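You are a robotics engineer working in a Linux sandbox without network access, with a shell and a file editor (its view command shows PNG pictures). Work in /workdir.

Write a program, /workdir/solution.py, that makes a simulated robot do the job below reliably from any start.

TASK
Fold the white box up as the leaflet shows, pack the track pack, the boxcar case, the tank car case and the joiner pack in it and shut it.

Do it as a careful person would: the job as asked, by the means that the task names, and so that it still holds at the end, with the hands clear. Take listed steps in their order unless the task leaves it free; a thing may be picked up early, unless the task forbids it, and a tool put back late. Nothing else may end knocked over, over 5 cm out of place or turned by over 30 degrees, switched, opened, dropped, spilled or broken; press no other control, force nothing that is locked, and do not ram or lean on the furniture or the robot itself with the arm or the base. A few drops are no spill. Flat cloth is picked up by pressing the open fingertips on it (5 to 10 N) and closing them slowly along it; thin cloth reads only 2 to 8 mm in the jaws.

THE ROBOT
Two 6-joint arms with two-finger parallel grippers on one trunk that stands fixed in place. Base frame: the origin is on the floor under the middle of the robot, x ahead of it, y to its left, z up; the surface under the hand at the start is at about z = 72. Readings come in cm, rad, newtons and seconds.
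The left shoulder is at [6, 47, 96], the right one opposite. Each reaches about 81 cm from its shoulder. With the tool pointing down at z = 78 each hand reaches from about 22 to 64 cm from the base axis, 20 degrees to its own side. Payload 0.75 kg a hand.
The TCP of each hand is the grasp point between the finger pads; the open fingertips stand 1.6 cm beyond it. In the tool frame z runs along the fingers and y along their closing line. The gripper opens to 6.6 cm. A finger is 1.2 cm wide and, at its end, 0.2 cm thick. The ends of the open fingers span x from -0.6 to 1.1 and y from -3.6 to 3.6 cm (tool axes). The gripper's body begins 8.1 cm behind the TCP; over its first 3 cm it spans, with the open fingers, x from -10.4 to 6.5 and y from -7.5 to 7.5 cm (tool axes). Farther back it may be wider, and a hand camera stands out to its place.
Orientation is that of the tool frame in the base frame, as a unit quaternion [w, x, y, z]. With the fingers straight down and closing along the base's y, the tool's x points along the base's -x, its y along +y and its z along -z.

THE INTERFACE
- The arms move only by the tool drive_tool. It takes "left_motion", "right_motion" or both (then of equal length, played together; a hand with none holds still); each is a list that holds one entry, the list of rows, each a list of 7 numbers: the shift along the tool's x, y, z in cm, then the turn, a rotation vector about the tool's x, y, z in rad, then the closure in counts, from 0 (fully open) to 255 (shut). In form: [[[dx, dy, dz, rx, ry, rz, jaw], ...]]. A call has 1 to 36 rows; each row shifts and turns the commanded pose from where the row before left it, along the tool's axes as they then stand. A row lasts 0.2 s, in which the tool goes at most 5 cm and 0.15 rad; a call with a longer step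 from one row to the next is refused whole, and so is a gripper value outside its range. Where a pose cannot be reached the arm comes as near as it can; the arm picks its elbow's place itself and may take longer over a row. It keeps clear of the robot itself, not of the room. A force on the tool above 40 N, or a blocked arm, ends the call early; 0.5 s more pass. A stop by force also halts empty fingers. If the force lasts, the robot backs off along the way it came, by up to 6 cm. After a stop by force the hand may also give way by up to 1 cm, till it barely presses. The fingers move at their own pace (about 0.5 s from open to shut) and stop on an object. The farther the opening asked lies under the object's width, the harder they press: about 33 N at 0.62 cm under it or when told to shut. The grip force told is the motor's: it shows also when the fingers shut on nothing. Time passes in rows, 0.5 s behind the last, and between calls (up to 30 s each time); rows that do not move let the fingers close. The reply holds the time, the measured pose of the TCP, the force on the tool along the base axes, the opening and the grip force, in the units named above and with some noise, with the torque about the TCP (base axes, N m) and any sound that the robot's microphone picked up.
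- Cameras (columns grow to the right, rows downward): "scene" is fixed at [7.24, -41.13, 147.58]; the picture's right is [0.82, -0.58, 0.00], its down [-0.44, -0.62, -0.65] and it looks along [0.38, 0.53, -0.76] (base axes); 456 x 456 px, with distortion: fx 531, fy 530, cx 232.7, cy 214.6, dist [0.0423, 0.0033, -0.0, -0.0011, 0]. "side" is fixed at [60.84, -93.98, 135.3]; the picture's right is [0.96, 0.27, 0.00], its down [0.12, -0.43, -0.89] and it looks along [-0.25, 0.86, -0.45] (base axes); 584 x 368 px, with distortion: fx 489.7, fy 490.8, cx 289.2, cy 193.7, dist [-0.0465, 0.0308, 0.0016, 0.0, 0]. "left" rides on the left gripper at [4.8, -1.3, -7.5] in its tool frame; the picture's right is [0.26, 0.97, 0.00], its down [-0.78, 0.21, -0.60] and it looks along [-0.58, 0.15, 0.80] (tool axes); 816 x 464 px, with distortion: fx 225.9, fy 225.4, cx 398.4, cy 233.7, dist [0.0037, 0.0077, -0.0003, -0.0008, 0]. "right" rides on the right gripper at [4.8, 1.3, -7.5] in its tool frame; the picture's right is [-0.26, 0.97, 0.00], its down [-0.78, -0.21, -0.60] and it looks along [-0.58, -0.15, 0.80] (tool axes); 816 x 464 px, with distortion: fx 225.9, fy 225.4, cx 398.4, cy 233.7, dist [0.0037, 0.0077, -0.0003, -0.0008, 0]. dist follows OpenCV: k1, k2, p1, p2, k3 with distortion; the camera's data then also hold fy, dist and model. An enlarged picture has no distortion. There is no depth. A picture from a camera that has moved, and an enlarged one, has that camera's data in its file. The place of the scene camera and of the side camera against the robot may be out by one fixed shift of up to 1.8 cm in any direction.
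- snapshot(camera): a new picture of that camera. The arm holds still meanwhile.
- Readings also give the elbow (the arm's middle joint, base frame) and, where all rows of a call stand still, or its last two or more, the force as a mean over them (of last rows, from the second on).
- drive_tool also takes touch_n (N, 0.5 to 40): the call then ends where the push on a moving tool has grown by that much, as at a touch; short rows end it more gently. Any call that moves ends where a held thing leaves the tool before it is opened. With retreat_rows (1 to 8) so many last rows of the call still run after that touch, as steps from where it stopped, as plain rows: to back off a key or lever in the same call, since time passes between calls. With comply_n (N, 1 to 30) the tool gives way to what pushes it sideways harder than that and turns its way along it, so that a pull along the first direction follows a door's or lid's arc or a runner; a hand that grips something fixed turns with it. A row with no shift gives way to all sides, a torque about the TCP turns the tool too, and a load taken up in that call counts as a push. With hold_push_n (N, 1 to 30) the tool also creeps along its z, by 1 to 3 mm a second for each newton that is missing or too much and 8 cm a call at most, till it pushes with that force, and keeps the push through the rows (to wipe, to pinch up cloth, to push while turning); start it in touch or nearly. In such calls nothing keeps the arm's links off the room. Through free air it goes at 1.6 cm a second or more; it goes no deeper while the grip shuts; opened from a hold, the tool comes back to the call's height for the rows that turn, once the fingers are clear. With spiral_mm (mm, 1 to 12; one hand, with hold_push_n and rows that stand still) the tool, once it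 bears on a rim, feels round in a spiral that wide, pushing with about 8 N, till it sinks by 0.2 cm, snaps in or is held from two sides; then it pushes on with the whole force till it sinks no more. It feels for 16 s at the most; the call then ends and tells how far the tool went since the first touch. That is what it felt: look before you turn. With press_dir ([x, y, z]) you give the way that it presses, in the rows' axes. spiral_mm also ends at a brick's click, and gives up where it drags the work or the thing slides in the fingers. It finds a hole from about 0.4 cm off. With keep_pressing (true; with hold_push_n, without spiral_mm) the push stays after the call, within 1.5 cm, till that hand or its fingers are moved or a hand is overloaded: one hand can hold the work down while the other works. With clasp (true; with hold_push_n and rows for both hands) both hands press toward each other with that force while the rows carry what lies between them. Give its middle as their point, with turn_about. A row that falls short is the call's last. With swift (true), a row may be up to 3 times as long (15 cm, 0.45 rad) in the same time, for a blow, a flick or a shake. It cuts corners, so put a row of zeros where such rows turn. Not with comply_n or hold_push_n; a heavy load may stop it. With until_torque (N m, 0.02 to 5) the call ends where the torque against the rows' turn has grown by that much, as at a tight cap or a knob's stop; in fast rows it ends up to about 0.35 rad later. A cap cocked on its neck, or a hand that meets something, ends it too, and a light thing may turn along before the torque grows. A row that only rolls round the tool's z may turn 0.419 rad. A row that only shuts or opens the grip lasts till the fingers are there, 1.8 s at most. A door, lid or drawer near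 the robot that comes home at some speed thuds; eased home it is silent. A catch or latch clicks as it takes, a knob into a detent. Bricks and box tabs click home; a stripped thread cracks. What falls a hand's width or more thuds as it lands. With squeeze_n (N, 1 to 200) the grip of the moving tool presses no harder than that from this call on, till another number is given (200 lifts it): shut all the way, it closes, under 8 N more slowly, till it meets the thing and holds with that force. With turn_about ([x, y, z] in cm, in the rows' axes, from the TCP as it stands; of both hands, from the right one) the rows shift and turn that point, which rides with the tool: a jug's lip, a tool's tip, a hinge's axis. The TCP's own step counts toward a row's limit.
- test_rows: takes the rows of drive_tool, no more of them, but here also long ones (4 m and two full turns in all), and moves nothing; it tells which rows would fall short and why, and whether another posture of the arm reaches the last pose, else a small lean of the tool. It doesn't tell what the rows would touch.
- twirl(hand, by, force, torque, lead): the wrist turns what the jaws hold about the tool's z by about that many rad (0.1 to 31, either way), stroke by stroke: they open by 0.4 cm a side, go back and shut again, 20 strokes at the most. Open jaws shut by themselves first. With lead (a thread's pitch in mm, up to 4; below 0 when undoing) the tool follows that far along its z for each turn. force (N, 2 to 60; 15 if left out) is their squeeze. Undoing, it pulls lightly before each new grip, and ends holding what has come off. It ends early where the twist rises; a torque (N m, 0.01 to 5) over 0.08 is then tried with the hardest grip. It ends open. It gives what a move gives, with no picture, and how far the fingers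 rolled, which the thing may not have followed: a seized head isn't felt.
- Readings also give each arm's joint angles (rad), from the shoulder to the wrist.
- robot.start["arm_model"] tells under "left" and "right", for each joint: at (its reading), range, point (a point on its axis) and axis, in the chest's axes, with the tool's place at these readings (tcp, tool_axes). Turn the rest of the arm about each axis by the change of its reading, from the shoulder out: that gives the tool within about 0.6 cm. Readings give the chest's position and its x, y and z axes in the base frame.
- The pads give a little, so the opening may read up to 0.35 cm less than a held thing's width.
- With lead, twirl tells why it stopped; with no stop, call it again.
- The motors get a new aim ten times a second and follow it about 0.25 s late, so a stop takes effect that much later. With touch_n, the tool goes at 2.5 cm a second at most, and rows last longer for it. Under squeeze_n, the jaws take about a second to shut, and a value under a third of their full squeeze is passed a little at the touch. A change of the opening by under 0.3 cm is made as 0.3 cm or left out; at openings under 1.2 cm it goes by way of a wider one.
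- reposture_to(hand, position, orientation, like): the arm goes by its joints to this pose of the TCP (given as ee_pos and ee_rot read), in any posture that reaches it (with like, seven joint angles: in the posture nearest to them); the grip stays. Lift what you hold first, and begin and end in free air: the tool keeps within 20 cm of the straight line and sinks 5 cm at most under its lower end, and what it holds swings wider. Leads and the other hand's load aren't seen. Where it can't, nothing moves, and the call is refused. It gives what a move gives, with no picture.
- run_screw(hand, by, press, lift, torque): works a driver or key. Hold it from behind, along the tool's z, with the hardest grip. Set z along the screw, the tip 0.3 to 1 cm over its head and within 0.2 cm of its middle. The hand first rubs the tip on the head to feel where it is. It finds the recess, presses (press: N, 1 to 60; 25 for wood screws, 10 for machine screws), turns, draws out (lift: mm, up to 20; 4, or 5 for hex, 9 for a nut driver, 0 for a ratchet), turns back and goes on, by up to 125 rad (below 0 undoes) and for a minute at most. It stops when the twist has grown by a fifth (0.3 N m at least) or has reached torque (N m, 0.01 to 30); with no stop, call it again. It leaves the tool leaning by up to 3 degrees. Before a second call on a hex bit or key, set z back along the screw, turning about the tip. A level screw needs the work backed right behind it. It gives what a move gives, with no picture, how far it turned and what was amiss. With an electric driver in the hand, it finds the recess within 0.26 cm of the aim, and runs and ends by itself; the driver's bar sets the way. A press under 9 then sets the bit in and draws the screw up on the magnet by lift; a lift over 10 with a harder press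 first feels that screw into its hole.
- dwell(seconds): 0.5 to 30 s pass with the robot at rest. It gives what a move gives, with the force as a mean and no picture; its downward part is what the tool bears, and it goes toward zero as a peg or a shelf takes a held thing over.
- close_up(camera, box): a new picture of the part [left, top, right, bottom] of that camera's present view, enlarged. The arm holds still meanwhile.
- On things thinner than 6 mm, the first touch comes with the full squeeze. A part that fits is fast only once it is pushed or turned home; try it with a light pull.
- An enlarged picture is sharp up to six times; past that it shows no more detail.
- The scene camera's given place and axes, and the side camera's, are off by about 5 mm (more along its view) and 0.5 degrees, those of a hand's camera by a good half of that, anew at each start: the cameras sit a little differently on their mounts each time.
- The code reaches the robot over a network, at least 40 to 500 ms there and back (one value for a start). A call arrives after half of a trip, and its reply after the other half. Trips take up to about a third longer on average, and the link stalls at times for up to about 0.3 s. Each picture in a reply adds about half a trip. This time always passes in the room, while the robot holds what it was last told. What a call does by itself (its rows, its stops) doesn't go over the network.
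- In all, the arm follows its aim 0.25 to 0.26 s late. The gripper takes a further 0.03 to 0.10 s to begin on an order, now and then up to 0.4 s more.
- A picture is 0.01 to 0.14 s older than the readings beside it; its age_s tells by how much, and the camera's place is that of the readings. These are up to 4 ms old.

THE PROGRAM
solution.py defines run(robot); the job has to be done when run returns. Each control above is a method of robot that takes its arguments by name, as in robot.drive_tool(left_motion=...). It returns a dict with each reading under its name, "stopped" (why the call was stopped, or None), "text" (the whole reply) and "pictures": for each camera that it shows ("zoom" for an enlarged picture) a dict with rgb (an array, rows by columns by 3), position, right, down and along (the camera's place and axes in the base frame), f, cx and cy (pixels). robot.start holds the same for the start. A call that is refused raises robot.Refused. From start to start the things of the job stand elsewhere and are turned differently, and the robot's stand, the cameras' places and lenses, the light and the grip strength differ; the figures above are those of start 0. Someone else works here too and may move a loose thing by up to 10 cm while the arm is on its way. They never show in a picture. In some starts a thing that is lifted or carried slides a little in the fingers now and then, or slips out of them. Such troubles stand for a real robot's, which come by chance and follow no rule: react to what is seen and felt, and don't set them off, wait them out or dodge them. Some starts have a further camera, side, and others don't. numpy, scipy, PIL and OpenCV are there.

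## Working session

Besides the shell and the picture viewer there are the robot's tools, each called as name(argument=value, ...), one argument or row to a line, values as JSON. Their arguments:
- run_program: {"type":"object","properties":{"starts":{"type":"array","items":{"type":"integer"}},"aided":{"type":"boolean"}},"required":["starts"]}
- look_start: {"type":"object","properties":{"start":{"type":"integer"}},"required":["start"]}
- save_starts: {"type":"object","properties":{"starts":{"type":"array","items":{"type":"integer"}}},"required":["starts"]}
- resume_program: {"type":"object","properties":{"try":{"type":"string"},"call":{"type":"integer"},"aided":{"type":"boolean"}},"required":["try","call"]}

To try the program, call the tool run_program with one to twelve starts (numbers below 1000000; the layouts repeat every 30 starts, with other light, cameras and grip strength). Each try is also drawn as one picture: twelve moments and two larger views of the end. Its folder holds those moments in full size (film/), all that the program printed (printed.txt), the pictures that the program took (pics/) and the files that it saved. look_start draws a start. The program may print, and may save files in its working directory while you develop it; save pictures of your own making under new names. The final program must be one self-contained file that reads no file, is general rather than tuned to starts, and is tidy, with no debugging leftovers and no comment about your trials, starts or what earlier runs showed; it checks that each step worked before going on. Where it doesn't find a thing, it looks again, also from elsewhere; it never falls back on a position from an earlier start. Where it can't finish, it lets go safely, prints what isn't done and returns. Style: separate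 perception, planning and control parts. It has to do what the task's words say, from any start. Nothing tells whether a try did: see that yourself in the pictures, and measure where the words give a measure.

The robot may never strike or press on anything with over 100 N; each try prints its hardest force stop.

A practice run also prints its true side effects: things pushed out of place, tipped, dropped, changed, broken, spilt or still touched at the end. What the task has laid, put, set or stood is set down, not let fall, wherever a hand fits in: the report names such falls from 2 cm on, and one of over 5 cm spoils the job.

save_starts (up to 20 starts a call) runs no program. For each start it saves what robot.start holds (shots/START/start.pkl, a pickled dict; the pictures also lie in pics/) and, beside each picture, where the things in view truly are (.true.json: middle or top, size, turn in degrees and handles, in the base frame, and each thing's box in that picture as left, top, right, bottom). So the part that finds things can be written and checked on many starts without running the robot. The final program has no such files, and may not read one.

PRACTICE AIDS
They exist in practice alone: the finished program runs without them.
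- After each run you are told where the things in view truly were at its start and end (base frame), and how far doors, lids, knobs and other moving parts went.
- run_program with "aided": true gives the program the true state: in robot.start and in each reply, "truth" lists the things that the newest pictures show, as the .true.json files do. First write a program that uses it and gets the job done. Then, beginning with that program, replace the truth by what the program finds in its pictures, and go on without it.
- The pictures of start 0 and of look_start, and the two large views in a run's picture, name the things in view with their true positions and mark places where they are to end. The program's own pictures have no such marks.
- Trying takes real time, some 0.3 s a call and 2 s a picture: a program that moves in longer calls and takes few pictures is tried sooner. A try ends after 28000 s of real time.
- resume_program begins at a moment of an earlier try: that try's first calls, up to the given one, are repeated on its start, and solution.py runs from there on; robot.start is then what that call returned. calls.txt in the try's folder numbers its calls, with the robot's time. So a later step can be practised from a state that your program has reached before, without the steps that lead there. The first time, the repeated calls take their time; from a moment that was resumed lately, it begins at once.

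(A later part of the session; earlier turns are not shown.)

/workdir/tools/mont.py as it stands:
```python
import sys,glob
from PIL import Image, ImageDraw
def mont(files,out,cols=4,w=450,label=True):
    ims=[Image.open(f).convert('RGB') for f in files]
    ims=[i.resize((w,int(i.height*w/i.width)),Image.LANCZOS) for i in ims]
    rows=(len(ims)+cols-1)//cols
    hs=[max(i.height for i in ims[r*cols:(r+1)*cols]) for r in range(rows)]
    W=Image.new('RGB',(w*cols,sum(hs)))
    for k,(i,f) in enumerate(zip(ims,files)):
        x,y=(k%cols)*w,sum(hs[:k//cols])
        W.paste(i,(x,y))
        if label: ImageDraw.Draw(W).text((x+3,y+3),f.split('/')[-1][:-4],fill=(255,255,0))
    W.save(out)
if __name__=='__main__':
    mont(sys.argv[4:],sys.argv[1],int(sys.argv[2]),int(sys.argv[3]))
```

```bash
cd /workdir; cat dev/p3.py; for f in e25 e28 e32 e33 e36; do echo "#### $f"; cat dev/$f.py; done
```

```text
def cosd(a): return np.cos(np.radians(a))
def sind(a): return np.sin(np.radians(a))
def slide(rig,box,x,y,yaw,arm=None,at=(0,5),closing=X):
    a=arm or rig.left; goal=Box(x,y,yaw)
    a.travel(box.at(*at,1.5),tool(box.R@closing),OPEN); a.settle()
    a.to(box.at(*at,0.1),F=-9*Z,step=0.7); a.to(goal.at(*at,0.1),tool(goal.R@closing),step=1.2,ang=0.05); a.settle(1,0.3)
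    a.by(2*Z,F=0*Z)
class Crease:
    """A crease lying on the table: n points out over its flap, and turns about e raise the flap."""
    def __init__(s,box,name,length,along=0,flip=1):
        _,pivot,out,_=PANELS[name]; s.name,s.L,s.flip,s.edge=name,length,flip,length
        s.n=box.R@[*out,0]; s.e=np.cross(s.n,Z); s.C=box.at(*pivot)+along*s.e-(0.28*s.n if name=='inner wall' else 0)
    def ray(s,angle): return turn(s.e,angle)@s.n
    def R(s,roll): return turn(s.e,roll)@tool(s.flip*s.n)
    def pin(s,out,roll,w,z=0.0):
        """the inner fingertip stands `out` beyond the crease"""
        return dict(p=s.C+out*s.n+z*Z+s.ray(roll)*w/2,R=s.R(roll))
    def pinch(s,r,angle,roll=None,off=0.0):
        return dict(p=s.C+MID*Z+r*s.ray(angle)+off*s.ray(angle-90 if roll is None else roll),R=s.R(angle-90 if roll is None else roll))
def see(rig,name):
    box=rig.look()
    if name not in rig.seen: box=rig.look(zoom=(box.on(name,*PANELS[name][1]),25))
    if name not in rig.seen: box=rig.look(cam='left')
    if name not in rig.seen: print('UNSEEN',name)
    return box
def angle_of(rig,name):
    t=see(rig,name).angles; return round(t[name]+(t['wall top'] if name=='inner wall' else 0),1)
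def steps(a,b,d): return np.linspace(a,b,max(1,int(np.ceil(abs(b-a)/d)))+1)[1:]
PRESS=20
def springback(top): return max(0.0,0.58*(top-12))
GAP=0.55
def stance(a,c):
    p,R=a.pose(); d=c.n@(p-c.C)
    return d-a.width/2,d+a.width/2,np.degrees(np.arcsin(R[:,2]@c.n))
def catch(rig,a,c,lean=-1.3):
    p=c.C+c.n*(c.L+GAP-OPEN/2); roll=-3.0
    a.travel(p+0.8*Z,c.R(roll),OPEN,high=min(7,a.p[2]-TABLE) if np.linalg.norm(a.p-p)<2.5 else 7); a.settle()
    for i in range(3):
        a.to(p,F=-PRESS*Z,step=0.5); gap=stance(a,c)[1]-c.L
        if abs(gap-GAP)<0.25 or i==2: break
        p=p+c.n*(GAP-gap); a.go(dict(F=0*Z),dict(p=p+0.5*Z),{})
    roll=lean; a.go(dict(R=c.R(roll)),{}); r1=stance(a,c)[2]
    if abs(r1-lean)>0.25: roll+=1.3*(lean-r1); a.go(dict(R=c.R(roll)),{})
    r2=stance(a,c)[2]; Te=c.e@rig.reply[a.name+'_torque']; segs=[dict(w=c.L-0.4),{}]
    for k in range(1,7): segs+=[dict(R=c.R(roll+0.3*k),p=p-c.n*gap/2*min(1,k/4)),{}]
    a.go(*segs,squeeze_n=6); w=a.width
    print('catch',c.name,'lands',i+1,'gap %.2f roll %.1f %.1f Te %.2f'%(gap,r1,r2,Te),'end',np.array(stance(a,c)),'w',w,rig.reply[a.name+'_finger_force'],'Fz',rig.reply[a.name+'_force'][2])
    return w,roll+1.8
def first(rig,a,c,top=20):
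    w,t0=catch(rig,a,c); out=c.n@(a.p-c.C)-w/2; ws=[]
    for t,S in((2.5,6),(5,9),(8,11),(13,12),(20,12)) if w>c.L+0.05 else []:
        if t>top: break
        a.go(*[c.pin(out,x,w) for x in steps(t0,t,1.5)],squeeze_n=S); t0=t; ws.append((a.width,rig.reply[a.name+'_finger_force']))
        if a.width<c.L-0.2: break
    top=t0; t=angle_of(rig,c.name); w=max(a.width,c.L)
    a.go(*[c.pin(out,t,w) for t in steps(top,min(top,7),5)],dict(c.pin(out,min(top,6),w+0.5),w=w+0.5),dict(c.pin(out,1,OPEN),w=OPEN),dict(c.pin(out,1,OPEN,0.5),F=0*Z))
    rest=angle_of(rig,c.name); print('  ==> top',t,'rest',rest,ws)
    return t
def rock(rig,a,c,rest,tilt=46,final=None,hold=0):
    L=c.L; D=min(OPEN-0.45-L*cosd(rest),L-0.45); r0=min(2.0,rest-5)
    a.go(dict(c.pin(-D,r0,OPEN,0.6),w=OPEN),{},{}); a.settle(2,0.12); a.go(dict(c.pin(-D,r0,OPEN),F=-PRESS*Z),step=0.5)
    h=L*sind(rest-r0)-D*sind(r0)
    lead=lambda t: np.degrees(np.arcsin(min(1,(h+D*sind(t))/L,sind(rest+(90-rest)*t/tilt))))
    span=lambda t: D*cosd(t)+L*cosd(lead(t))
    bite=lambda t: np.interp(lead(t),[45,65],[0.9,0.1])
    a.go(dict(c.pin(-D,r0,span(r0)),w=span(r0)),dict(w=span(r0)-bite(r0)),{},{},squeeze_n=9); w1=a.width
    a.go(*[dict(c.pin(-D,t,span(t)),w=span(t)-bite(t)) for t in steps(r0,tilt,3.5)]); w2=a.width; top=tilt+lead(tilt); t1=angle_of(rig,c.name)
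    if final:
        gap=lambda x: D*cosd(tilt)-D*sind(tilt)*np.tan(np.radians(x-90-tilt))
        ws=steps(span(tilt),max(0.3,gap(final)),0.35); top=final
        a.go(*[dict(c.pin(-D,tilt,w),w=w) for w in ws],{},{},squeeze_n=200); a.show('  folded'); t1=(t1,angle_of(rig,c.name))
        if hold: rig.wait(hold)
        a.go(*[dict(c.pin(-D,tilt,w),w=w) for w in ws[::-2]])
    new=springback(top); back=[t for t in steps(tilt,r0,5) if t+lead(t)>new+12] or [tilt]
    a.go(*[dict(c.pin(-D,t,span(t)),w=span(t)-bite(t)) for t in back],dict(c.pin(-D,back[-1],span(back[-1])+0.7),w=span(back[-1])+0.7),dict(c.pin(-D,1,OPEN),w=OPEN),dict(c.pin(-D,1,OPEN,0.6),F=0*Z))
    print('  rock D %.2f'%D,'w %.2f/%.2f %.2f/%.2f'%(w1,span(r0),w2,span(tilt)),'top %.0f'%top,t1,'rest %.1f'%new,angle_of(rig,c.name),'crease err %.2f'%(c.n@(c.C-Crease(rig.look(),c.name,c.L).C)),'#%d'%len(rig.log))
    return new
def orient(a,c):
    def room(f):
        c.flip=f; return a.room([c.pin(-D,t,w) for D,t,w in((0.5,-3,6),(1,46,5.8),(3,46,1))])
    c.flip=max((1,-1),key=room)
def raise_flap(rig,a,name,L,along,goal,final,hold=0,flip=1):
    for i in range(10):
        box=see(rig,name); rest=box.angles[name]+(box.angles['wall top'] if name=='inner wall' else 0); c=Crease(box,name,L,along,flip)
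        if rest>goal: break
        orient(a,c)
        if rest<4.5: first(rig,a,c,36 if name=='inner wall' else 20)
        else: rock(rig,a,c,rest,final=final if rest>45 else None,hold=hold)
    a.by(7*Z)
def carry(rig,a,x,y,yaw,name='right side',v=4):
    box=rig.look(); u=9.1*(1 if 'right' in name else -1); goal=Box(x,y,yaw)
    a.travel(box.at(u,v,7),tool(box.R[:,0]),3.0,high=8); a.settle(); a.to(box.at(u,v,3.2),step=1); a.go(dict(w=0),{},squeeze_n=200)
    a.to(goal.at(u,v,3.3),tool(goal.R[:,0]),step=1.5,ang=0.06); a.go({},{}); a.settle(); a.go(dict(w=2.5),{}); a.by(5*Z)
def leaning(arm,p,tilt,closing=None):
    """tool tilted toward its own shoulder"""
    out=unit(np.r_[(p-arm.kin.shoulder)[:2],0]); along=out*sind(tilt)-Z*cosd(tilt)
    return tool(out if closing is None else closing,along)
def pin_down(rig,a,p,tilt=35,N=15):
    R=max((leaning(a,p,tilt)@turn(Z,f) for f in(0,180)),key=lambda R:a.room([dict(p=p,R=R)]))
    a.travel(p+1.5*Z,R,0.0,high=9); a.settle(); a.to(p,F=-N*Z,step=0.7)
def unpin(a): a.go(dict(F=0*Z),dict(p=a.p+6*Z))
def ear_pose(box,su,sv,angle,flip,r=4.3,z=3.3):
    d=box.R@[-su*sind(angle),sv*cosd(angle),0]
    return dict(p=box.at(9.1*su,8.22*sv,z)+r*d,R=tool(flip*np.cross(Z,d)))
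def fold_ear(rig,a,su,sv,top=158,hold=0):
    name=('right' if su>0 else 'left')+(' back' if sv>0 else ' front')+' ear'; box=rig.look(); rest=box.angles[name]
    flip=max((1,-1),key=lambda f:a.room([ear_pose(box,su,sv,t,f) for t in [rest,*steps(rest,top,10)]]))
    pose=lambda t,**k: ear_pose(box,su,sv,t,flip,**k)
    a.travel(**pose(rest,z=6.5),w=3.0,high=8); a.settle(); a.go(pose(rest),step=1); a.go(dict(w=0),{},squeeze_n=200); w=a.width
    a.go(*[pose(t) for t in steps(rest,top,7.5)],{},{},ang=0.14); a.show('  ear',box); t1=rig.look().angles[name]
    if hold: rig.wait(hold)
    a.go(*[pose(t) for t in steps(top,92,7.5)],dict(w=2.5),{},pose(92,z=7.5),ang=0.14)
    print(name,'flip',flip,'w',w,'top',t1,'rest',rig.look('after').angles[name])
def side_grip(box,roll=0,v=3,z=3.3,su=1):
    T=turn(box.R[:,1],-su*roll)
    return dict(p=box.at(-9.1*su,v)+T@box.R@[18.2*su,0,z],R=T@tool(box.R[:,0]))
def take_side(rig,a,v=3,su=1):
    box=rig.look(); g=side_grip(box,0,v,su=su)
    a.travel(g['p']+3.7*Z,g['R'],3.0,high=8); a.settle(); a.go(g,step=1); a.go(dict(w=0),{},squeeze_n=200)
    return box
def curl_pose(box,u,v,z,lean,side,w):
    R=box.R@turn(Y,-side)@turn(X,lean)@DOWN
    return dict(p=box.at(u,v-8.45,z)-R[:,1]*w/2,R=R,w=w)
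def blend(a,b,t): return Box(*(np.array([a.x,a.y,a.yaw])*(1-t)+t*np.array([b.x,b.y,b.yaw])))
def fold_front(rig,a,b,B0,B1):
    take_side(rig,a); a.go(side_grip(B0),{},{},step=1.5,ang=0.06); a.settle(); rig.look('held')
    a.go(side_grip(B0,16),{},{},step=1,ang=0.05); a.settle(); rig.look('tilted')
    g=curl_pose(B0,5.5,-12.5,2.0,45,0,0); b.travel(g['p'],g['R'],0,high=10); b.settle()
    b.go(curl_pose(B0,5.5,-9.9,2.0,45,0,0),{},{},step=0.7); b.settle(); b.show('under',B0); rig.look('under')
    path=[(0,5,-9.0,3.0,45,0,0),(0.15,4,-7.5,4.3,45,0,0),(0.4,3,-5.5,6.2,45,0,1.5),(0.7,1.5,-3,7.8,45,0,3),(1,0,-0.3,8.6,45,0,4.6),None,
          (1,0,1.4,8.3,45,0,4.6),(1,0,2.8,7.3,45,0,4.6),(1,0,3.5,5.4,40,5,4.7),(1,0,3.3,3.8,25,12,3.75),(1,0,2.9,2.2,10,20,3.05),(1,0,2.4,0.9,0,22,2.5),None]
    segs=[]
    for k in path:
        if k: B=blend(B0,B1,k[0]); segs.append(dict(left=side_grip(B),right=curl_pose(B,*k[1:]))); continue
        rig.play(segs+[dict(left={},right={})]*2,step=0.7,ang=0.06); segs=[]; b.show('curl',B); rig.look('curl')
    b.settle(3); b.show('low',B1); rig.look('low')
    b.go(curl_pose(B1,0,0.56,0.9,0,22,0.64),{},dict(w=0),{},{},step=0.3); b.show('squeezed',B1); rig.look('squeezed'); rig.snap('right')
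    rig.wait(3); b.show('waited',B1); rig.look('waited')
    b.go(dict(w=2.5),{}); rig.look('opened'); b.go(dict(w=0),{},{}); b.show('again',B1); rig.look('again')
    b.go(dict(w=2.5),{}); b.go(dict(p=b.p-10*b.R[:,2])); a.go(dict(w=2.5),{}); a.by(6*Z); rig.look('free')
def lean_tool(box,lean,side=0): return box.R@turn(Y,-side)@turn(X,lean)@DOWN
def lidstate(rig,tag):
    got={}
    for cam in('scene','left','right'):
        b=rig.look(cam=cam); got.update({k:v['now'] for k,v in rig.seen.items() if 'now' in v})
        if all(k in got for k in('back wall','lid','lid flap')): break
    t=rig.truth['white box']; print(tag,t['centre'],t['yaw'],t['tilt'],[got.get(k) for k in('back wall','lid','lid flap','left lid wing','right lid wing')],'#%d'%len(rig.log))

def lid_push(B,al,fi,s=13.3,n=0.0):
    S=B.but(back_wall=al,lid=fi); lean=np.interp(al+fi,[30,90,180],[-62,-50,-25])
    return dict(p=S.on('lid',0,13.69+s,-0.2-n),R=lean_tool(B,lean))
def raise_back(rig,a,b):
    B=rig.look(); push=lambda *x: lid_push(B,*x)
    R=push(0,0)['R']; a.travel(B.at(0,37,4.5),R,0,high=14); a.settle()
    def clamp(pitch,z=2.8):
        T=turn(B.R[:,0],pitch); return dict(p=B.at(0,-8.5)+T@B.R@[0,0.3,z],R=T@lean_tool(B,0,25))
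    g=clamp(0,7.5); b.travel(g['p'],g['R'],2.5,high=9); b.settle(); b.go(clamp(0),step=1); b.settle(); b.go(dict(w=0),{},squeeze_n=200); B=rig.look()
    b.go(clamp(16),{},{},ang=0.05); a.to(B.at(0,26.5,4.5),step=1.5)
    rig.play([dict(left=push(t,0),right=clamp(p)) for t,p in((20,16),(30,16),(40,8),(50,0))],step=1.5)
    a.go(*[push(x,0) for x in steps(50,90,5)],*[push(90,x) for x in steps(0,25,5)],step=1.5); rig.wait(6)
    a.go(*[push(90,x) for x in steps(25,0,5)],*[push(x,0) for x in steps(90,35,5)],step=1.5)
    b.go(dict(w=2.5),{}); b.go(dict(p=b.p-6*b.R[:,2])); lidstate(rig,'back up')
SPOTS={'joiner pack':(2.3,4.0,True),'tank car case':(4.7,-2.5,False),'boxcar case':(-0.2,-2.5,False),'track pack':(-5.0,0,False)}
def pack(rig,b):
    for name,(u,v,across) in SPOTS.items():
        B=rig.look(); t=rig.truth[name]; width=t['size'][0 if across else 1]; yaw=t['yaw']+(90 if across else 0)
        p=np.r_[t['centre'][:2],TABLE+0.6+0.75]; q=B.at(u,v,0.16+0.75)
        R=max((turn(Z,yaw+k-90)@turn(X,30)@tool(-X) for k in(0,180)),key=lambda R:b.room([dict(p=p,R=R),dict(p=p+6.5*Z,R=R)])); Q=B.R@turn(X,30)@tool(-X)
        b.travel(p+4*Z,R,min(OPEN,width+1.6),high=9); b.settle(); b.to(p,step=1); b.settle(); b.go(dict(w=0),{},{},squeeze_n=20); w=b.width; f0=rig.reply['right_force']
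        b.go(dict(p=p+7*Z),dict(q=b.solve(q+7*Z,Q)),{},{},step=2.5); b.settle(); b.go(dict(p=q+0.6*Z),{},step=1.2); b.settle(); b.go(dict(p=q-0.1*Z),{},step=0.4)
        b.go(dict(w=w+0.8),{}); b.go(dict(p=q+7*Z),step=2); B=rig.look(); t=rig.truth[name]
        print(name,'w',w,'at',B.R.T@(t['centre']-B.at(0,0)),t['yaw']-B.yaw,t['tilt'])
def lower_lid(rig,a,b):
    B=rig.look(); push=lambda *x: lid_push(B,*x)
    R=min((tool(f*B.R[:,0],B.R@[0,sind(45),-cosd(45)]) for f in(1,-1)),key=lambda R:-b.room([dict(p=B.at(-9.1,-3.6,4.0),R=R)]))
    p=B.at(-9.1,-3.6,4.0); b.travel(p-5*R[:,2],R,2.2,high=8); b.settle(); b.to(p,step=1); b.settle(); b.go(dict(w=0),{},squeeze_n=200)
    a.go(*[push(x,0) for x in steps(35,90,5)],*[push(90,x) for x in steps(0,46,4)],{},step=1.5); lidstate(rig,'lid 46')
    b.go(dict(w=1.5),{},{}); b.go(dict(p=b.p-12*b.R[:,2])); lidstate(rig,'away')
    a.go(*[push(90,x) for x in steps(46,84,4)],{},step=1); lidstate(rig,'lid 84'); rig.wait(8)
    a.go(*[push(90,x) for x in steps(84,44,4)],{},step=1.5); lidstate(rig,'released')
def vee(B,fi,th,a=3.0,r=2.9,u=-2,side=10,extra=0.0):
    S=B.but(back_wall=86,lid=94-fi,lid_flap=th); P,Q=S.on('lid',u,30-a,-0.1),S.on('lid flap',u,30+r,-0.1)
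    d=B.R.T@(P-Q); lean=np.degrees(np.arctan2(d[2],d[1])); R=B.R@turn(X,lean)@turn(Y,-side)@DOWN; w=np.linalg.norm(d)+extra
    if fi>14:
        if th==52: g=vee(B,14,th); return dict(g,p=Q+g['R'][:,1]*g['w']/2)
    return dict(p=P-R[:,1]*w/2,R=R,w=w)
def tuck_in(rig,a,b,top=100):
    B=rig.look(); R=B.R@turn(X,-6)@tool(X)
    R=max((R,R@turn(Z,180)),key=lambda R:a.room([dict(p=B.at(-2,10,3),R=R)]))
    a.travel(B.at(-2,11,3.0),R,OPEN,high=16); a.settle(); a.to(B.at(-2,9.9,3.0),step=0.4); a.settle(); lidstate(rig,'backstop')
    g=curl_pose(B,-2,-1.5,3.5,50,5,0); b.travel(g['p'],g['R'],0,high=6); b.settle(); b.go(curl_pose(B,-2,-0.2,3.5,50,5,0),dict(F=6*B.R[:,1]),{},{},step=0.4)
    b.show('touch',B); a.show('stop',B); lidstate(rig,'seated'); B=rig.look(); b.show('touch',B); a.show('stop',B)
    b.go(dict(F=0*Z),dict(p=b.p-7*B.R[:,1]),dict(p=b.p-7*B.R[:,1]+15*Z))
    g=vee(B,48,52); b.go(g,{},{}); b.settle(); b.go(*[vee(B,x,52) for x in steps(48,14,4)],{},{},step=1); b.settle(); lidstate(rig,'down')
    for k in((15,70),(20,85),(20,top),(16,top),(12,top-2)):
        b.go(vee(B,*k),{},{},step=0.4); b.settle(); lidstate(rig,str(k)); b.show('   ',B)
    rig.snap('right')
    P=b.p+b.R[:,1]*b.w/2; R=B.R@turn(X,15)@turn(Y,-10)@DOWN
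    b.go(dict(p=P-R[:,1]*2.5,R=R,w=5.0),dict(p=P-R[:,1]*3.2,w=6.4),{},step=0.5); lidstate(rig,'opened')
    b.go(dict(p=b.p-2.7*Z),{},dict(F=-6*Z),{},{},step=0.5); lidstate(rig,'pressed'); rig.wait(8)
    b.go(dict(F=0*Z),dict(p=b.p+3*Z),step=0.4); lidstate(rig,'up'); b.by(8*Z); a.by(2*B.R[:,1]); a.by(10*Z); rig.wait(20); lidstate(rig,'end')
#### e25
def run(robot):
    rig=Rig(robot,CAL[15]); a=rig.left
    try:
        raise_flap(rig,a,'right side',5.25,-3,84,152,10); rig.look('right up')
        carry(rig,a,41,20,0); rig.look('carried')
        raise_flap(rig,a,'left side',5.25,0,84,152,25,flip=-1)
        rig.look('end')
    except Trouble as e: print(e)
    finally: rig.save()
#### e28
def run(robot):
    rig=Rig(robot,CAL[15]); a,b=rig.left,rig.right
    try:
        rig.resume(); carry(rig,a,40,25.5,0); box=rig.look('start')
        for su in(1,-1):
            box=rig.look(); pin_down(rig,b,box.at(-6*su,-17.5,0.2),N=10)
            for sv in(-1,1): fold_ear(rig,a,su,sv,hold=5)
            unpin(b)
        b.park(); rig.look('ears')
        fold_front(rig,a,b,Box(40,25.5,0),Box(38,17.5,10))
    except Trouble as e: print(e)
    finally: rig.save()
#### e32
def ang(rig,tag):
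    t=rig.look().angles; fw,wt,iw=t['front wall'],t['wall top'],t['inner wall']; a=np.cumsum([fw,wt,iw]); L=np.array([5.22,0.48,5.32])
    print(tag,fw,wt,iw,'tab v %.2f z %.2f'%(-8.45-(L*cosd(a)).sum(),0.08+(L*sind(a)).sum()),'w',rig.right.width,rig.reply['right_finger_force'],'z %.2f'%(rig.right.pose()[0][2]-TABLE),'#%d'%len(rig.log))
def run(robot):
    rig=Rig(robot,CAL[15]); a,b=rig.left,rig.right; B0,B1=Box(40,25.5,0),Box(38,14,10)
    try:
        rig.resume()
        take_side(rig,a); a.go(side_grip(B0),{},{},step=1.5,ang=0.06); a.settle()
        a.go(side_grip(B0,16),{},{},step=1,ang=0.05); a.settle()
        g=curl_pose(B0,5.5,-12.5,2.0,45,0,0); b.travel(g['p'],g['R'],0,high=10); b.settle()
        b.go(curl_pose(B0,5.5,-9.9,2.0,45,0,0),{},{},step=0.7); b.settle()
        path=[(0,5,-9.0,3.0,45,0,0),(0.15,4,-7.5,4.3,45,0,0),(0.4,3,-5.5,6.2,45,0,1.5),(0.7,1.5,-3,7.8,45,0,3),(1,0,-0.3,8.6,45,0,4.6),
          (1,0,1.4,8.3,45,0,4.6),(1,0,2.8,7.3,45,0,4.6),(1,0,3.5,5.4,40,5,4.7),(1,0,3.3,3.8,25,12,3.75),(1,0,2.9,2.4,10,20,3.05),(1,0,2.4,1.8,0,22,2.5)]
        segs=[]
        for k in path: B=blend(B0,B1,k[0]); segs.append(dict(left=side_grip(B),right=curl_pose(B,*k[1:])))
        rig.play(segs+[dict(left={},right={})]*2,step=0.7,ang=0.06); b.settle(3); ang(rig,'low')
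        for w,z in((1.8,1.6),(1.3,1.3),(0.95,1.0),(0.6,0.7)):
            b.go(curl_pose(B1,0,w-0.08,z,0,22,w),{},{},step=0.3); ang(rig,'close')
        b.go(dict(w=0),{},{}); ang(rig,'shut')
        for S in(12,20,200):
            b.go(dict(w=1.0),{}); ang(rig,'loose'); b.go(curl_pose(B1,0,0.9,2.0,0,22,1.0),{},{},step=0.5); ang(rig,'up')
            b.go(dict(w=0),{},{},squeeze_n=S); ang(rig,'sq%d'%S)
            b.go(dict(p=b.p-1.0*Z,F=-15*Z),{},{},step=0.3); ang(rig,'drag'); b.go(dict(F=0*Z))
        b.go(dict(w=2.5),{}); ang(rig,'opened'); b.go(dict(p=b.p-10*b.R[:,2])); ang(rig,'free')
        a.go(side_grip(Box(41,22,0),0),{},{},step=1.5,ang=0.06); a.go(side_grip(Box(41,22,0),25),{},{},side_grip(Box(41,22,0),0),{},step=1.5,ang=0.06)
        a.go(dict(w=2.5),{}); a.by(6*Z); ang(rig,'carried'); rig.look('end')
        for l in rig.log:
            t=l['reply'].get('text','')
            if 'click' in t or 'sound' in t: print(t[-200:])
    except Trouble as e: print(e)
    finally: rig.save()
#### e33
def run(robot):
    rig=Rig(robot,CAL[15]); a,b=rig.left,rig.right
    try:
        rig.resume(); b.park(); carry(rig,a,44,15,0); rig.look('carried')
        raise_flap(rig,a,'right lid wing',4.65,0,80,165,8)
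        raise_flap(rig,a,'left lid wing',4.65,0,80,165,8)
        raise_flap(rig,a,'lid flap',4.6,5,80,167,8)
        rig.look('done')
    except Trouble as e: print(e)
    finally: rig.save()
#### e36
def run(robot):
    rig=Rig(robot,CAL[15]); a,b=rig.left,rig.right
    try:
        rig.resume(); a.by(6*Z); carry(rig,a,38,6,-15); rig.look('carried')
        raise_back(rig,a,b); pack(rig,b); lower_lid(rig,a,b); tuck_in(rig,a,b)
    except Trouble as e: print(e)
    finally: rig.save()
```

```bash
cd /workdir; cat tools/mock.py tools/truth.py tools/last.sh tools/rd.py tools/ang.py; cat dev/fit0.py dev/a7.py; ls runs | tail -30
```

```text
"""dry run of solution.py: perfect arms, constant truth"""
import sys,runpy,copy,numpy as np,os
sys.path.insert(0,'/workdir/tools')
from truth import start,truth
from scipy.spatial.transform import Rotation as Ro
ns={}; exec(open('/workdir/dev/k3.py').read(),ns)
class Refused(Exception): pass
class Mock:
    Refused=Refused
    def __init__(s,n,over=None):
        s.start=start(n); s.T=list(truth(n).values())
        for t in s.T:
            t.update((over or {}).get(t['name'].replace('white box ',''),{}))
        s.start['truth']=s.T; s.r={k:v for k,v in s.start.items() if k not in('pictures','arm_model')}; s.r['text']=''
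        s.K={h:ns['Kinematics'](s.start['arm_model'][h],np.array([0,0,96.])) for h in('left','right')}
    def put(s,h,p,R):
        q=s.K[h].inverse(p+1.6*R[:,2],R)
        if q is None: print('MOCK: out of reach',h,p); return
        s.r[h+'_ee_pos']=list(p); s.r[h+'_ee_rot']=list(np.roll(Ro.from_matrix(R).as_quat(),1)); s.r[h+'_joint angles']=[q[0],q[1],0,*q[2:]]
    def drive_tool(s,**k):
        for h in('left','right'):
            for row in k.get(h+'_motion',[[]])[0]:
                if np.linalg.norm(row[:3])>5 or (np.linalg.norm(row[3:6])>0.15): raise Refused('step %s'%row)
                p=np.array(s.r[h+'_ee_pos']); R=Ro.from_quat(np.roll(s.r[h+'_ee_rot'],-1)).as_matrix()
                s.put(h,p+R@row[:3],R@Ro.from_rotvec(row[3:6]).as_matrix()); s.r[h+'_grip_width']=round(6.59*(1-row[6]/255),2)
        s.r['t']+=0.5+0.2*max(len(k.get(h+'_motion',[[]])[0]) for h in('left','right'))
        return dict(s.r)
    def reposture_to(s,hand,position,orientation,**k):
        s.put(hand,np.array(position),Ro.from_quat(np.roll(orientation,-1)).as_matrix()); return dict(s.r)
    def dwell(s,seconds): s.r['t']+=seconds; return dict(s.r)
    def snapshot(s,camera): return dict(pictures={camera:s.start['pictures'][camera]},truth=s.T,text='',stopped=None)
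    def close_up(s,camera,box): return dict(pictures={'zoom':s.start['pictures'][camera]},truth=s.T,text='',stopped=None)
if __name__=='__main__':
    os.makedirs('/tmp/mock',exist_ok=True); os.chdir('/tmp/mock')
    m=Mock(int(sys.argv[1]),eval(sys.argv[2]) if len(sys.argv)>2 else None); runpy.run_path('/workdir/solution.py')['run'](m); print('mock time',m.r['t'])
import json,glob,pickle,os
def truth(s):
    d={}
    for f in glob.glob(f'/workdir/shots/{s}/pics/*.true.json'):
        for t in json.load(open(f))['things']:
            d.setdefault(t['name'],t)
    return d
def start(s):
    return pickle.load(open(f'/workdir/shots/{s}/start.pkl','rb'))
#!/bin/bash
# last.sh cols width skip pattern  -> montage of pictures of the newest run
cd /workdir; d=${RUN:-$(ls -dt runs/* | head -1)}
python3 tools/mont.py pics/t.png $1 $2 $(ls $d/pics/*${4}.png | grep -v /000_ | sed -n "${3:-1,\$}p")
import sys
exec(open('/workdir/dev/k3.py').read()); exec(open('/workdir/dev/m3.py').read())
sys.path.insert(0,'/workdir/tools')
from truth import start
def dump(run,idx,h='left',lay=15):
    L=pickle.load(open(f'/workdir/runs/{run}/log.pkl','rb')); K=Kinematics(start(15)['arm_model'][h],np.array([0,0,96.])); dq=np.radians(CAL[lay][h]); box=None
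    for i,l in enumerate(L,1):
        r=l['reply']
        for t in r.get('truth') or []:
            if t['name']=='white box': box=Box(*t['centre'][:2],t['yaw'])
        if i not in idx or 't' not in r: continue
        R=Rotation.from_quat(np.roll(r[h+'_ee_rot'],-1)).as_matrix(); q=K.inverse(np.array(r[h+'_ee_pos'])+TIP*R[:,2],R); p,R=K.forward(q+dq)
        z=box.R.T@R[:,2]
        print(i,box.R.T@(p-box.at(0,0)),'lean u %.1f v %.1f'%tuple(np.degrees(-z[:2])),'F',box.R.T@r[h+'_force'],'T',box.R.T@r[h+'_torque'],'w',r[h+'_grip_width'],r[h+'_finger_force'])
if __name__=='__main__': dump(sys.argv[1],eval(sys.argv[2]),*sys.argv[3:4])
import sys,pickle
L=pickle.load(open(f'/workdir/runs/{sys.argv[1]}/log.pkl','rb')); lo=int(sys.argv[2]) if len(sys.argv)>2 else 0; hi=int(sys.argv[3]) if len(sys.argv)>3 else 10**6; last=None
for i,l in enumerate(L,1):
    T=l['reply'].get('truth')
    if T and lo<=i<=hi:
        d={''.join(w[0] for w in t['name'].split()[2:]):t['now'] for t in T if abs(t.get('now',0))>1.5}
        if d!=last: print(i,l['name'],d)
        last=d
from scipy.optimize import least_squares
def outline():
    pts=[];nrm=[]
    polys=[np.array(p[3],np.float32) for p in PANELS.values()]
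    for poly in polys:
        for a,b in zip(poly,np.roll(poly,-1,0)):
            L=np.linalg.norm(b-a); n=np.array([b[1]-a[1],a[0]-b[0]])/L
            for s in np.arange(0.4,L-0.3,0.6):
                p=a+(b-a)*s/L
                ins=[any(cv2.pointPolygonTest(q,tuple(map(float,p+k*n*0.7)),False)>0 for q in polys) for k in(1,-1)]
                if ins[0]!=ins[1]: pts.append([*p,0.13]); nrm.append([*(n if ins[1] else -n),0])
    return np.array(pts),np.array(nrm)
OP,ON=outline()
def moved(c,x,about):
    R=rv(x[3:]); d=dict(c); d['position']=about+R@(c['position']-about)+x[:3]
    for k in('right','down','along'): d[k]=R@c[k]
    return d
def fit(c,P,N,about,x=None,reach=(30,20,12,8,4,3,3)):
    g=np.log(cv2.GaussianBlur(c['rgb'].astype(np.float32),(0,0),0.8).mean(2)+5)
    H,W=g.shape; x=np.zeros(6) if x is None else x
    for r in reach:
        d=moved(c,x,about); ok=(P-d['position'])@d['along']>3
        p=project(d,P); T=np.cross(N,[0,0,1]); t=project(d,P+0.05*T)-p; n=np.stack([t[:,1],-t[:,0]],1); n/=np.linalg.norm(n,axis=1)[:,None]
        n*=np.sign(((project(d,P+0.05*N)-p)*n).sum(1))[:,None]
        ok&=(p[:,0]>3)&(p[:,0]<W-4)&(p[:,1]>3)&(p[:,1]<H-4)
        s=np.arange(-r-2,r+2.1,0.5); q=p[:,None]+s[None,:,None]*n[:,None]
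        v=ndimage.map_coordinates(g,[q[...,1],q[...,0]],order=1,mode='nearest')
        gr=(v[:,:-4]-v[:,4:])*(v[:,4:]>np.log(55)); k=gr.argmax(1); i=np.arange(len(k)); ok&=(gr[i,k]>0.1)&(k>0)&(k<gr.shape[1]-1)
        k=np.clip(k,1,gr.shape[1]-2); a,b,e=gr[i,k-1],gr[i,k],gr[i,k+1]; off=s[2:-2][k]+0.25*(a-e)/np.minimum(a-2*b+e,-1e-6)
        tgt=(p+off[:,None]*n)[ok]
        f=lambda x: np.r_[((project(moved(c,x,about),P[ok])-tgt)*n[ok]).sum(1),x[:3]/1,x[3:]/0.06]
        x=least_squares(f,x,loss='cauchy',f_scale=max(0.5,r/5),x_scale=[1,1,1,.05,.05,.05]).x
    return x,ok.sum(),np.median(np.abs(f(x)))
def coarse(c,P,N,about,span=7.5,step=1.5):
    g=np.log(cv2.GaussianBlur(c['rgb'].astype(np.float32),(0,0),2.0).mean(2)+5); H,W=g.shape
    A=np.radians(np.arange(-span,span+.1,step)); best=[]
    for a in A:
        for b_ in A:
            for e in A:
                x=np.array([0,0,0,a,b_,e]); d=moved(c,x,about); z=(P-d['position'])@d['along']
                s=0.025*np.abs(z)[:,None]
                i=project(d,P-s*N); o=project(d,P+s*N); ok=(z>3)&(i[:,0]>1)&(i[:,0]<W-2)&(i[:,1]>1)&(i[:,1]<H-2)
                vi=ndimage.map_coordinates(g,[i[ok,1],i[ok,0]],order=1,mode='nearest'); vo=ndimage.map_coordinates(g,[o[ok,1],o[ok,0]],order=1,mode='nearest')
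                best.append(((np.clip(vi-vo,-0.3,0.3)*(np.minimum(vi,vo)>np.log(55))).sum(),x))
    best.sort(key=lambda t:-t[0]); return best[0][1]
import sys,pickle,glob,json
for f in('lib0','kin0','box0','fit0'): exec(open(f'/workdir/dev/{f}.py').read())
sys.path.insert(0,'/workdir/tools'); from truth import *
from PIL import Image
out={}
for s in (15,10,45):
    d=f'/workdir/runs/015_start{s}'; L=pickle.load(open(d+'/log.pkl','rb')); T=truth(s%30)
    w=T['white box']; ax=T['white box front wall']['axis']; cb=np.array([*w['centre'][:2],72.]); Rb=Rz(w['yaw'])
    files=sorted(f for f in glob.glob(d+'/pics/*.png') if not '/000_' in f and not 'zoom' in f); k=0; res=[]
    for e in L:
        if 'left_ee_pos' in e['reply']: r=e['reply']
        if e['name']!='snapshot': continue
        h=e['args']['camera']; c=dict(e['pics'][h]); c['rgb']=np.array(Image.open(files[k]).convert('RGB')); k+=1
        for n in('position','right','down','along'): c[n]=np.array(c[n])
        p=np.array(r[h+'_ee_pos']); R=q2R(r[h+'_ee_rot'])
        P,N=OP@Rb.T+cb,ON@Rb.T
        x0=coarse(c,P[::2],N[::2],p,step=2.5); x,n,m=fit(c,P,N,p,x0,reach=(14,10,7,4,3,3))
        res.append(dict(h=h,p=p,R=R,q=np.array(r[h+'_joint angles'])[Kin.J],x=x,n=n,m=m,c=c))
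        print(s,h[0],'base',x[:3],np.degrees(x[3:]),'tool',R.T@x[:3],np.degrees(R.T@x[3:]),n,round(m,2))
    out[s]=res
pickle.dump(out,open('/workdir/dev/err15.pkl','wb'))
031_start15
032_start15
033_start15
034_start15
035_start15
036_start15
037_start15
038_start15
039_start15
039_start45
039_start75
040_start15
041_start15
042_start15
043_start15
044_start15
045_start15
046_start15
047_start15
048_start15
048_start45
049_start15
050_start15
051_start15
052_start15
053_start15
054_start15
055_start15
055_start22
055_start6
```

```bash
cd /workdir; ls pics | head -50; ls start0/pics; ls runs/053_start15 runs/053_start15/film runs/054_start15/pics | head -120
```

```text
all_scene.png
blank.png
t.png
t2.png
000_left.json
000_left.png
000_right.json
000_right.png
000_scene.json
000_scene.png
000_side.json
000_side.png
runs/053_start15:
calls.txt
film
film.png
log.pkl
pics
printed.txt
solution.py

runs/053_start15/film:
00_810s.png
01_812s.png
02_870s.png
03_884s.png
04_897s.png
05_907s.png
06_909s.png
07_914s.png
08_916s.png
09_919s.png
10_933s.png
11_944s.png

runs/054_start15/pics:
552_scene.json
552_scene.png
556_scene.json
556_scene.png
568_scene.json
568_scene.png
569_scene.json
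569_scene.png
581_scene.json
581_scene.png
590_scene.json
590_scene.png
591_left.json
591_left.png
592_scene.json
592_scene.png
610_scene.json
610_scene.png
611_scene.json
611_scene.png
629_scene.json
629_scene.png
630_scene.json
630_scene.png
648_scene.json
648_scene.png
649_scene.json
649_scene.png
667_scene.json
667_scene.png
668_scene.json
668_scene.png
678_scene.json
678_scene.png
681_scene.json
681_scene.png
683_scene.json
683_scene.png
686_scene.json
686_scene.png
687_scene.json
687_scene.png
694_scene.json
694_scene.png
699_scene.json
699_scene.png
700_left.json
700_left.png
701_right.json
701_right.png
702_scene.json
702_scene.png
```

View /workdir/start0/pics/000_scene.png

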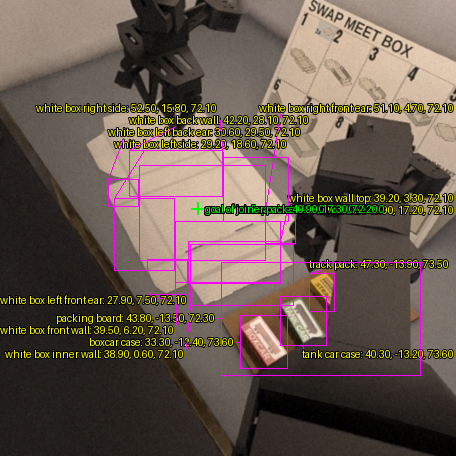

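```bash
cd /workdir; cat runs/054_start15/printed.txt | cut -c1-220; cat runs/053_start15/printed.txt | cut -c1-200; python3 tools/mont.py pics/t.png 4 380 runs/054_start15/pics/{668,678,681,683,686,687,694,699}_scene.png
```

```text
  LOOK carried [38.3, 5.9, 72.1] -15.0 0 {'rs': 90.5, 'rbe': 93.2, 'rfe': 89.6, 'wt': 89.9, 'iw': 89.3, 'fw': 89.5, 'lbe': 90.5, 'ls': 90.2, 'rlw': 99.1} #16
back up [38.7, 5.5, 72.1] -18.0 0 [36.8, 8.2, 53.6, 98.9, 99.1] #39
joiner pack w 1.9 at [2.12 4.16 2.8 ] 88.0 90
STOP stopped in row 2 (right hand): the force on the tool passed its limit at 41 N (the readings are from after the stop); th #65
tank car case w 2.38 at [  6.17 -20.29   1.6 ] -78.0 0
boxcar case w 3.71 at [-0.46 -2.46  1.2 ] -91.0 0
track pack w 3.11 at [-4.69  0.31  1.1 ] -89.0 0
lid 46 [37.4, 5.1, 72.1] -21.0 0 [90.5, 41.1, 53.5, 98.9, 99.1] #126
away [37.4, 4.9, 72.1] -20.0 0 [90.5, 40.7, 53.5, 98.9, 99.1] #129
lid 84 [37.4, 4.9, 72.1] -20.0 0 [90.5, 78.4, 53.5, 98.9, 99.1] #131
released [37.4, 4.9, 72.1] -20.0 0 [81.1, 51.8, 53.5, 98.8, 99.0] #134
backstop [36.7, 1.5, 72.1] -19.0 0 [12.1, 93.2, 91.8, 100.3, 100.0] #142
touch r [-1.76 -8.08  4.53] off [0.24 0.57 1.03] [ 1.4 -0.7 -0.4] F [-4.1, -8.8, 18.1] w 0.0 24.0 #146
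stop l [-1.73  9.76  3.03] off [ 0.27 -0.14  0.03] [-0.2 -0.2  0.3] F [3.3, 0.3, 5.0] w 6.6 0.1 #146
seated [36.7, 1.5, 72.1] -19.0 0 [10.9, 94.4, None, 101.5, 100.3] #149
touch r [-2.34 -4.6   4.53] off [0.25 0.57 1.03] [ 1.4 -0.7 -0.4] F [-4.1, -8.8, 18.1] w 0.0 24.0 #150
stop l [-2.   13.23  3.03] off [ 0.27 -0.15  0.03] [-0.2 -0.2  0.3] F [3.3, 0.3, 5.0] w 6.6 0.1 #150
wrist wraps
  LOOK carried [39.2, 13.1, 72.1] 13.0 0 {'rs': 90.5, 'rbe': 93.1, 'wt': 89.9, 'fw': 89.5, 'lbe': 90.5, 'ls': 90.2, 'rlw': 99.1} #15
up [40.0, 13.1, 72.9] 11.0 1 [90.5, 23.1, 98.8, 98.9, 99.1] #33
back [40.0, 13.1, 72.8] 11.0 0 [38.6, 8.8, 98.8, 98.9, 99.1] #36
free [39.9, 13.1, 72.1] 11.0 0 [39.8, 9.0, 98.7, 98.9, 99.1] #39
camera side [-0.    0.71  0.71]
side clamp [39.8, 13.0, 72.1] 10.0 0 [39.6, 8.9, 98.7, 98.8, 99.0] #48
clamp r [-8.94 -3.43  4.11] off [0.16 0.17 0.11] [ 0.3  0.1 -0.3] F [-1.2, -2.9, 3.0] w 0.08 32.0 #48
lid 30 [39.8, 13.0, 72.1] 10.0 0 [90.5, 27.5, 98.7, 98.8, 99.0] #51
lid 38 [39.8, 13.0, 72.1] 10.0 0 [90.5, 35.2, 98.7, 98.8, 99.0] #53
lid 46 [39.8, 13.0, 72.1] 10.0 0 [90.5, 43.2, 98.7, 98.8, 99.0] #55
lid 55 [39.9, 13.0, 72.1] 10.0 0 [90.5, 52.5, 98.7, 98.8, 99.0] #57
let go [39.9, 13.0, 72.1] 10.0 0 [90.5, 52.5, 98.7, 98.8, 99.0] #59
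away [39.8, 12.7, 72.1] 11.0 0 [90.5, 51.8, 98.7, 98.8, 99.0] #61
lid 65 [39.8, 12.6, 72.1] 11.0 0 [90.5, 62.3, 98.7, 98.8, 99.0] #63
lid 72 [39.8, 12.6, 72.1] 11.0 0 [90.5, 68.9, 98.7, 98.8, 99.0] #65
lid 78 [39.8, 12.6, 72.1] 11.0 0 [90.5, 75.4, 98.7, 98.8, 99.0] #67
lid 84 [39.8, 12.6, 72.1] 11.0 0 [90.5, 81.6, 98.7, 98.8, 99.0] #69
lid 90 [39.8, 12.6, 72.1] 11.0 0 [90.5, 87.9, 98.7, 98.8, 99.0] #71
pressed [39.8, 12.7, 72.1] 11.0 0 [90.2, 92.2, 98.3, 98.8, 99.0] #73
waited [39.8, 12.7, 72.1] 11.0 0 [90.5, 92.0, 99.3, 98.8, 99.0] #75
up 2 [39.8, 12.6, 72.1] 11.0 0 [87.3, 84.2, 98.7, 98.8, 99.0] #77
free [39.8, 12.5, 72.1] 11.0 0 [85.7, 69.7, 98.6, 98.8, 99.0] #79
end [39.8, 12.5, 72.1] 11.0 0 [85.6, 69.0, 98.6, 98.8, 99.0] #81
```

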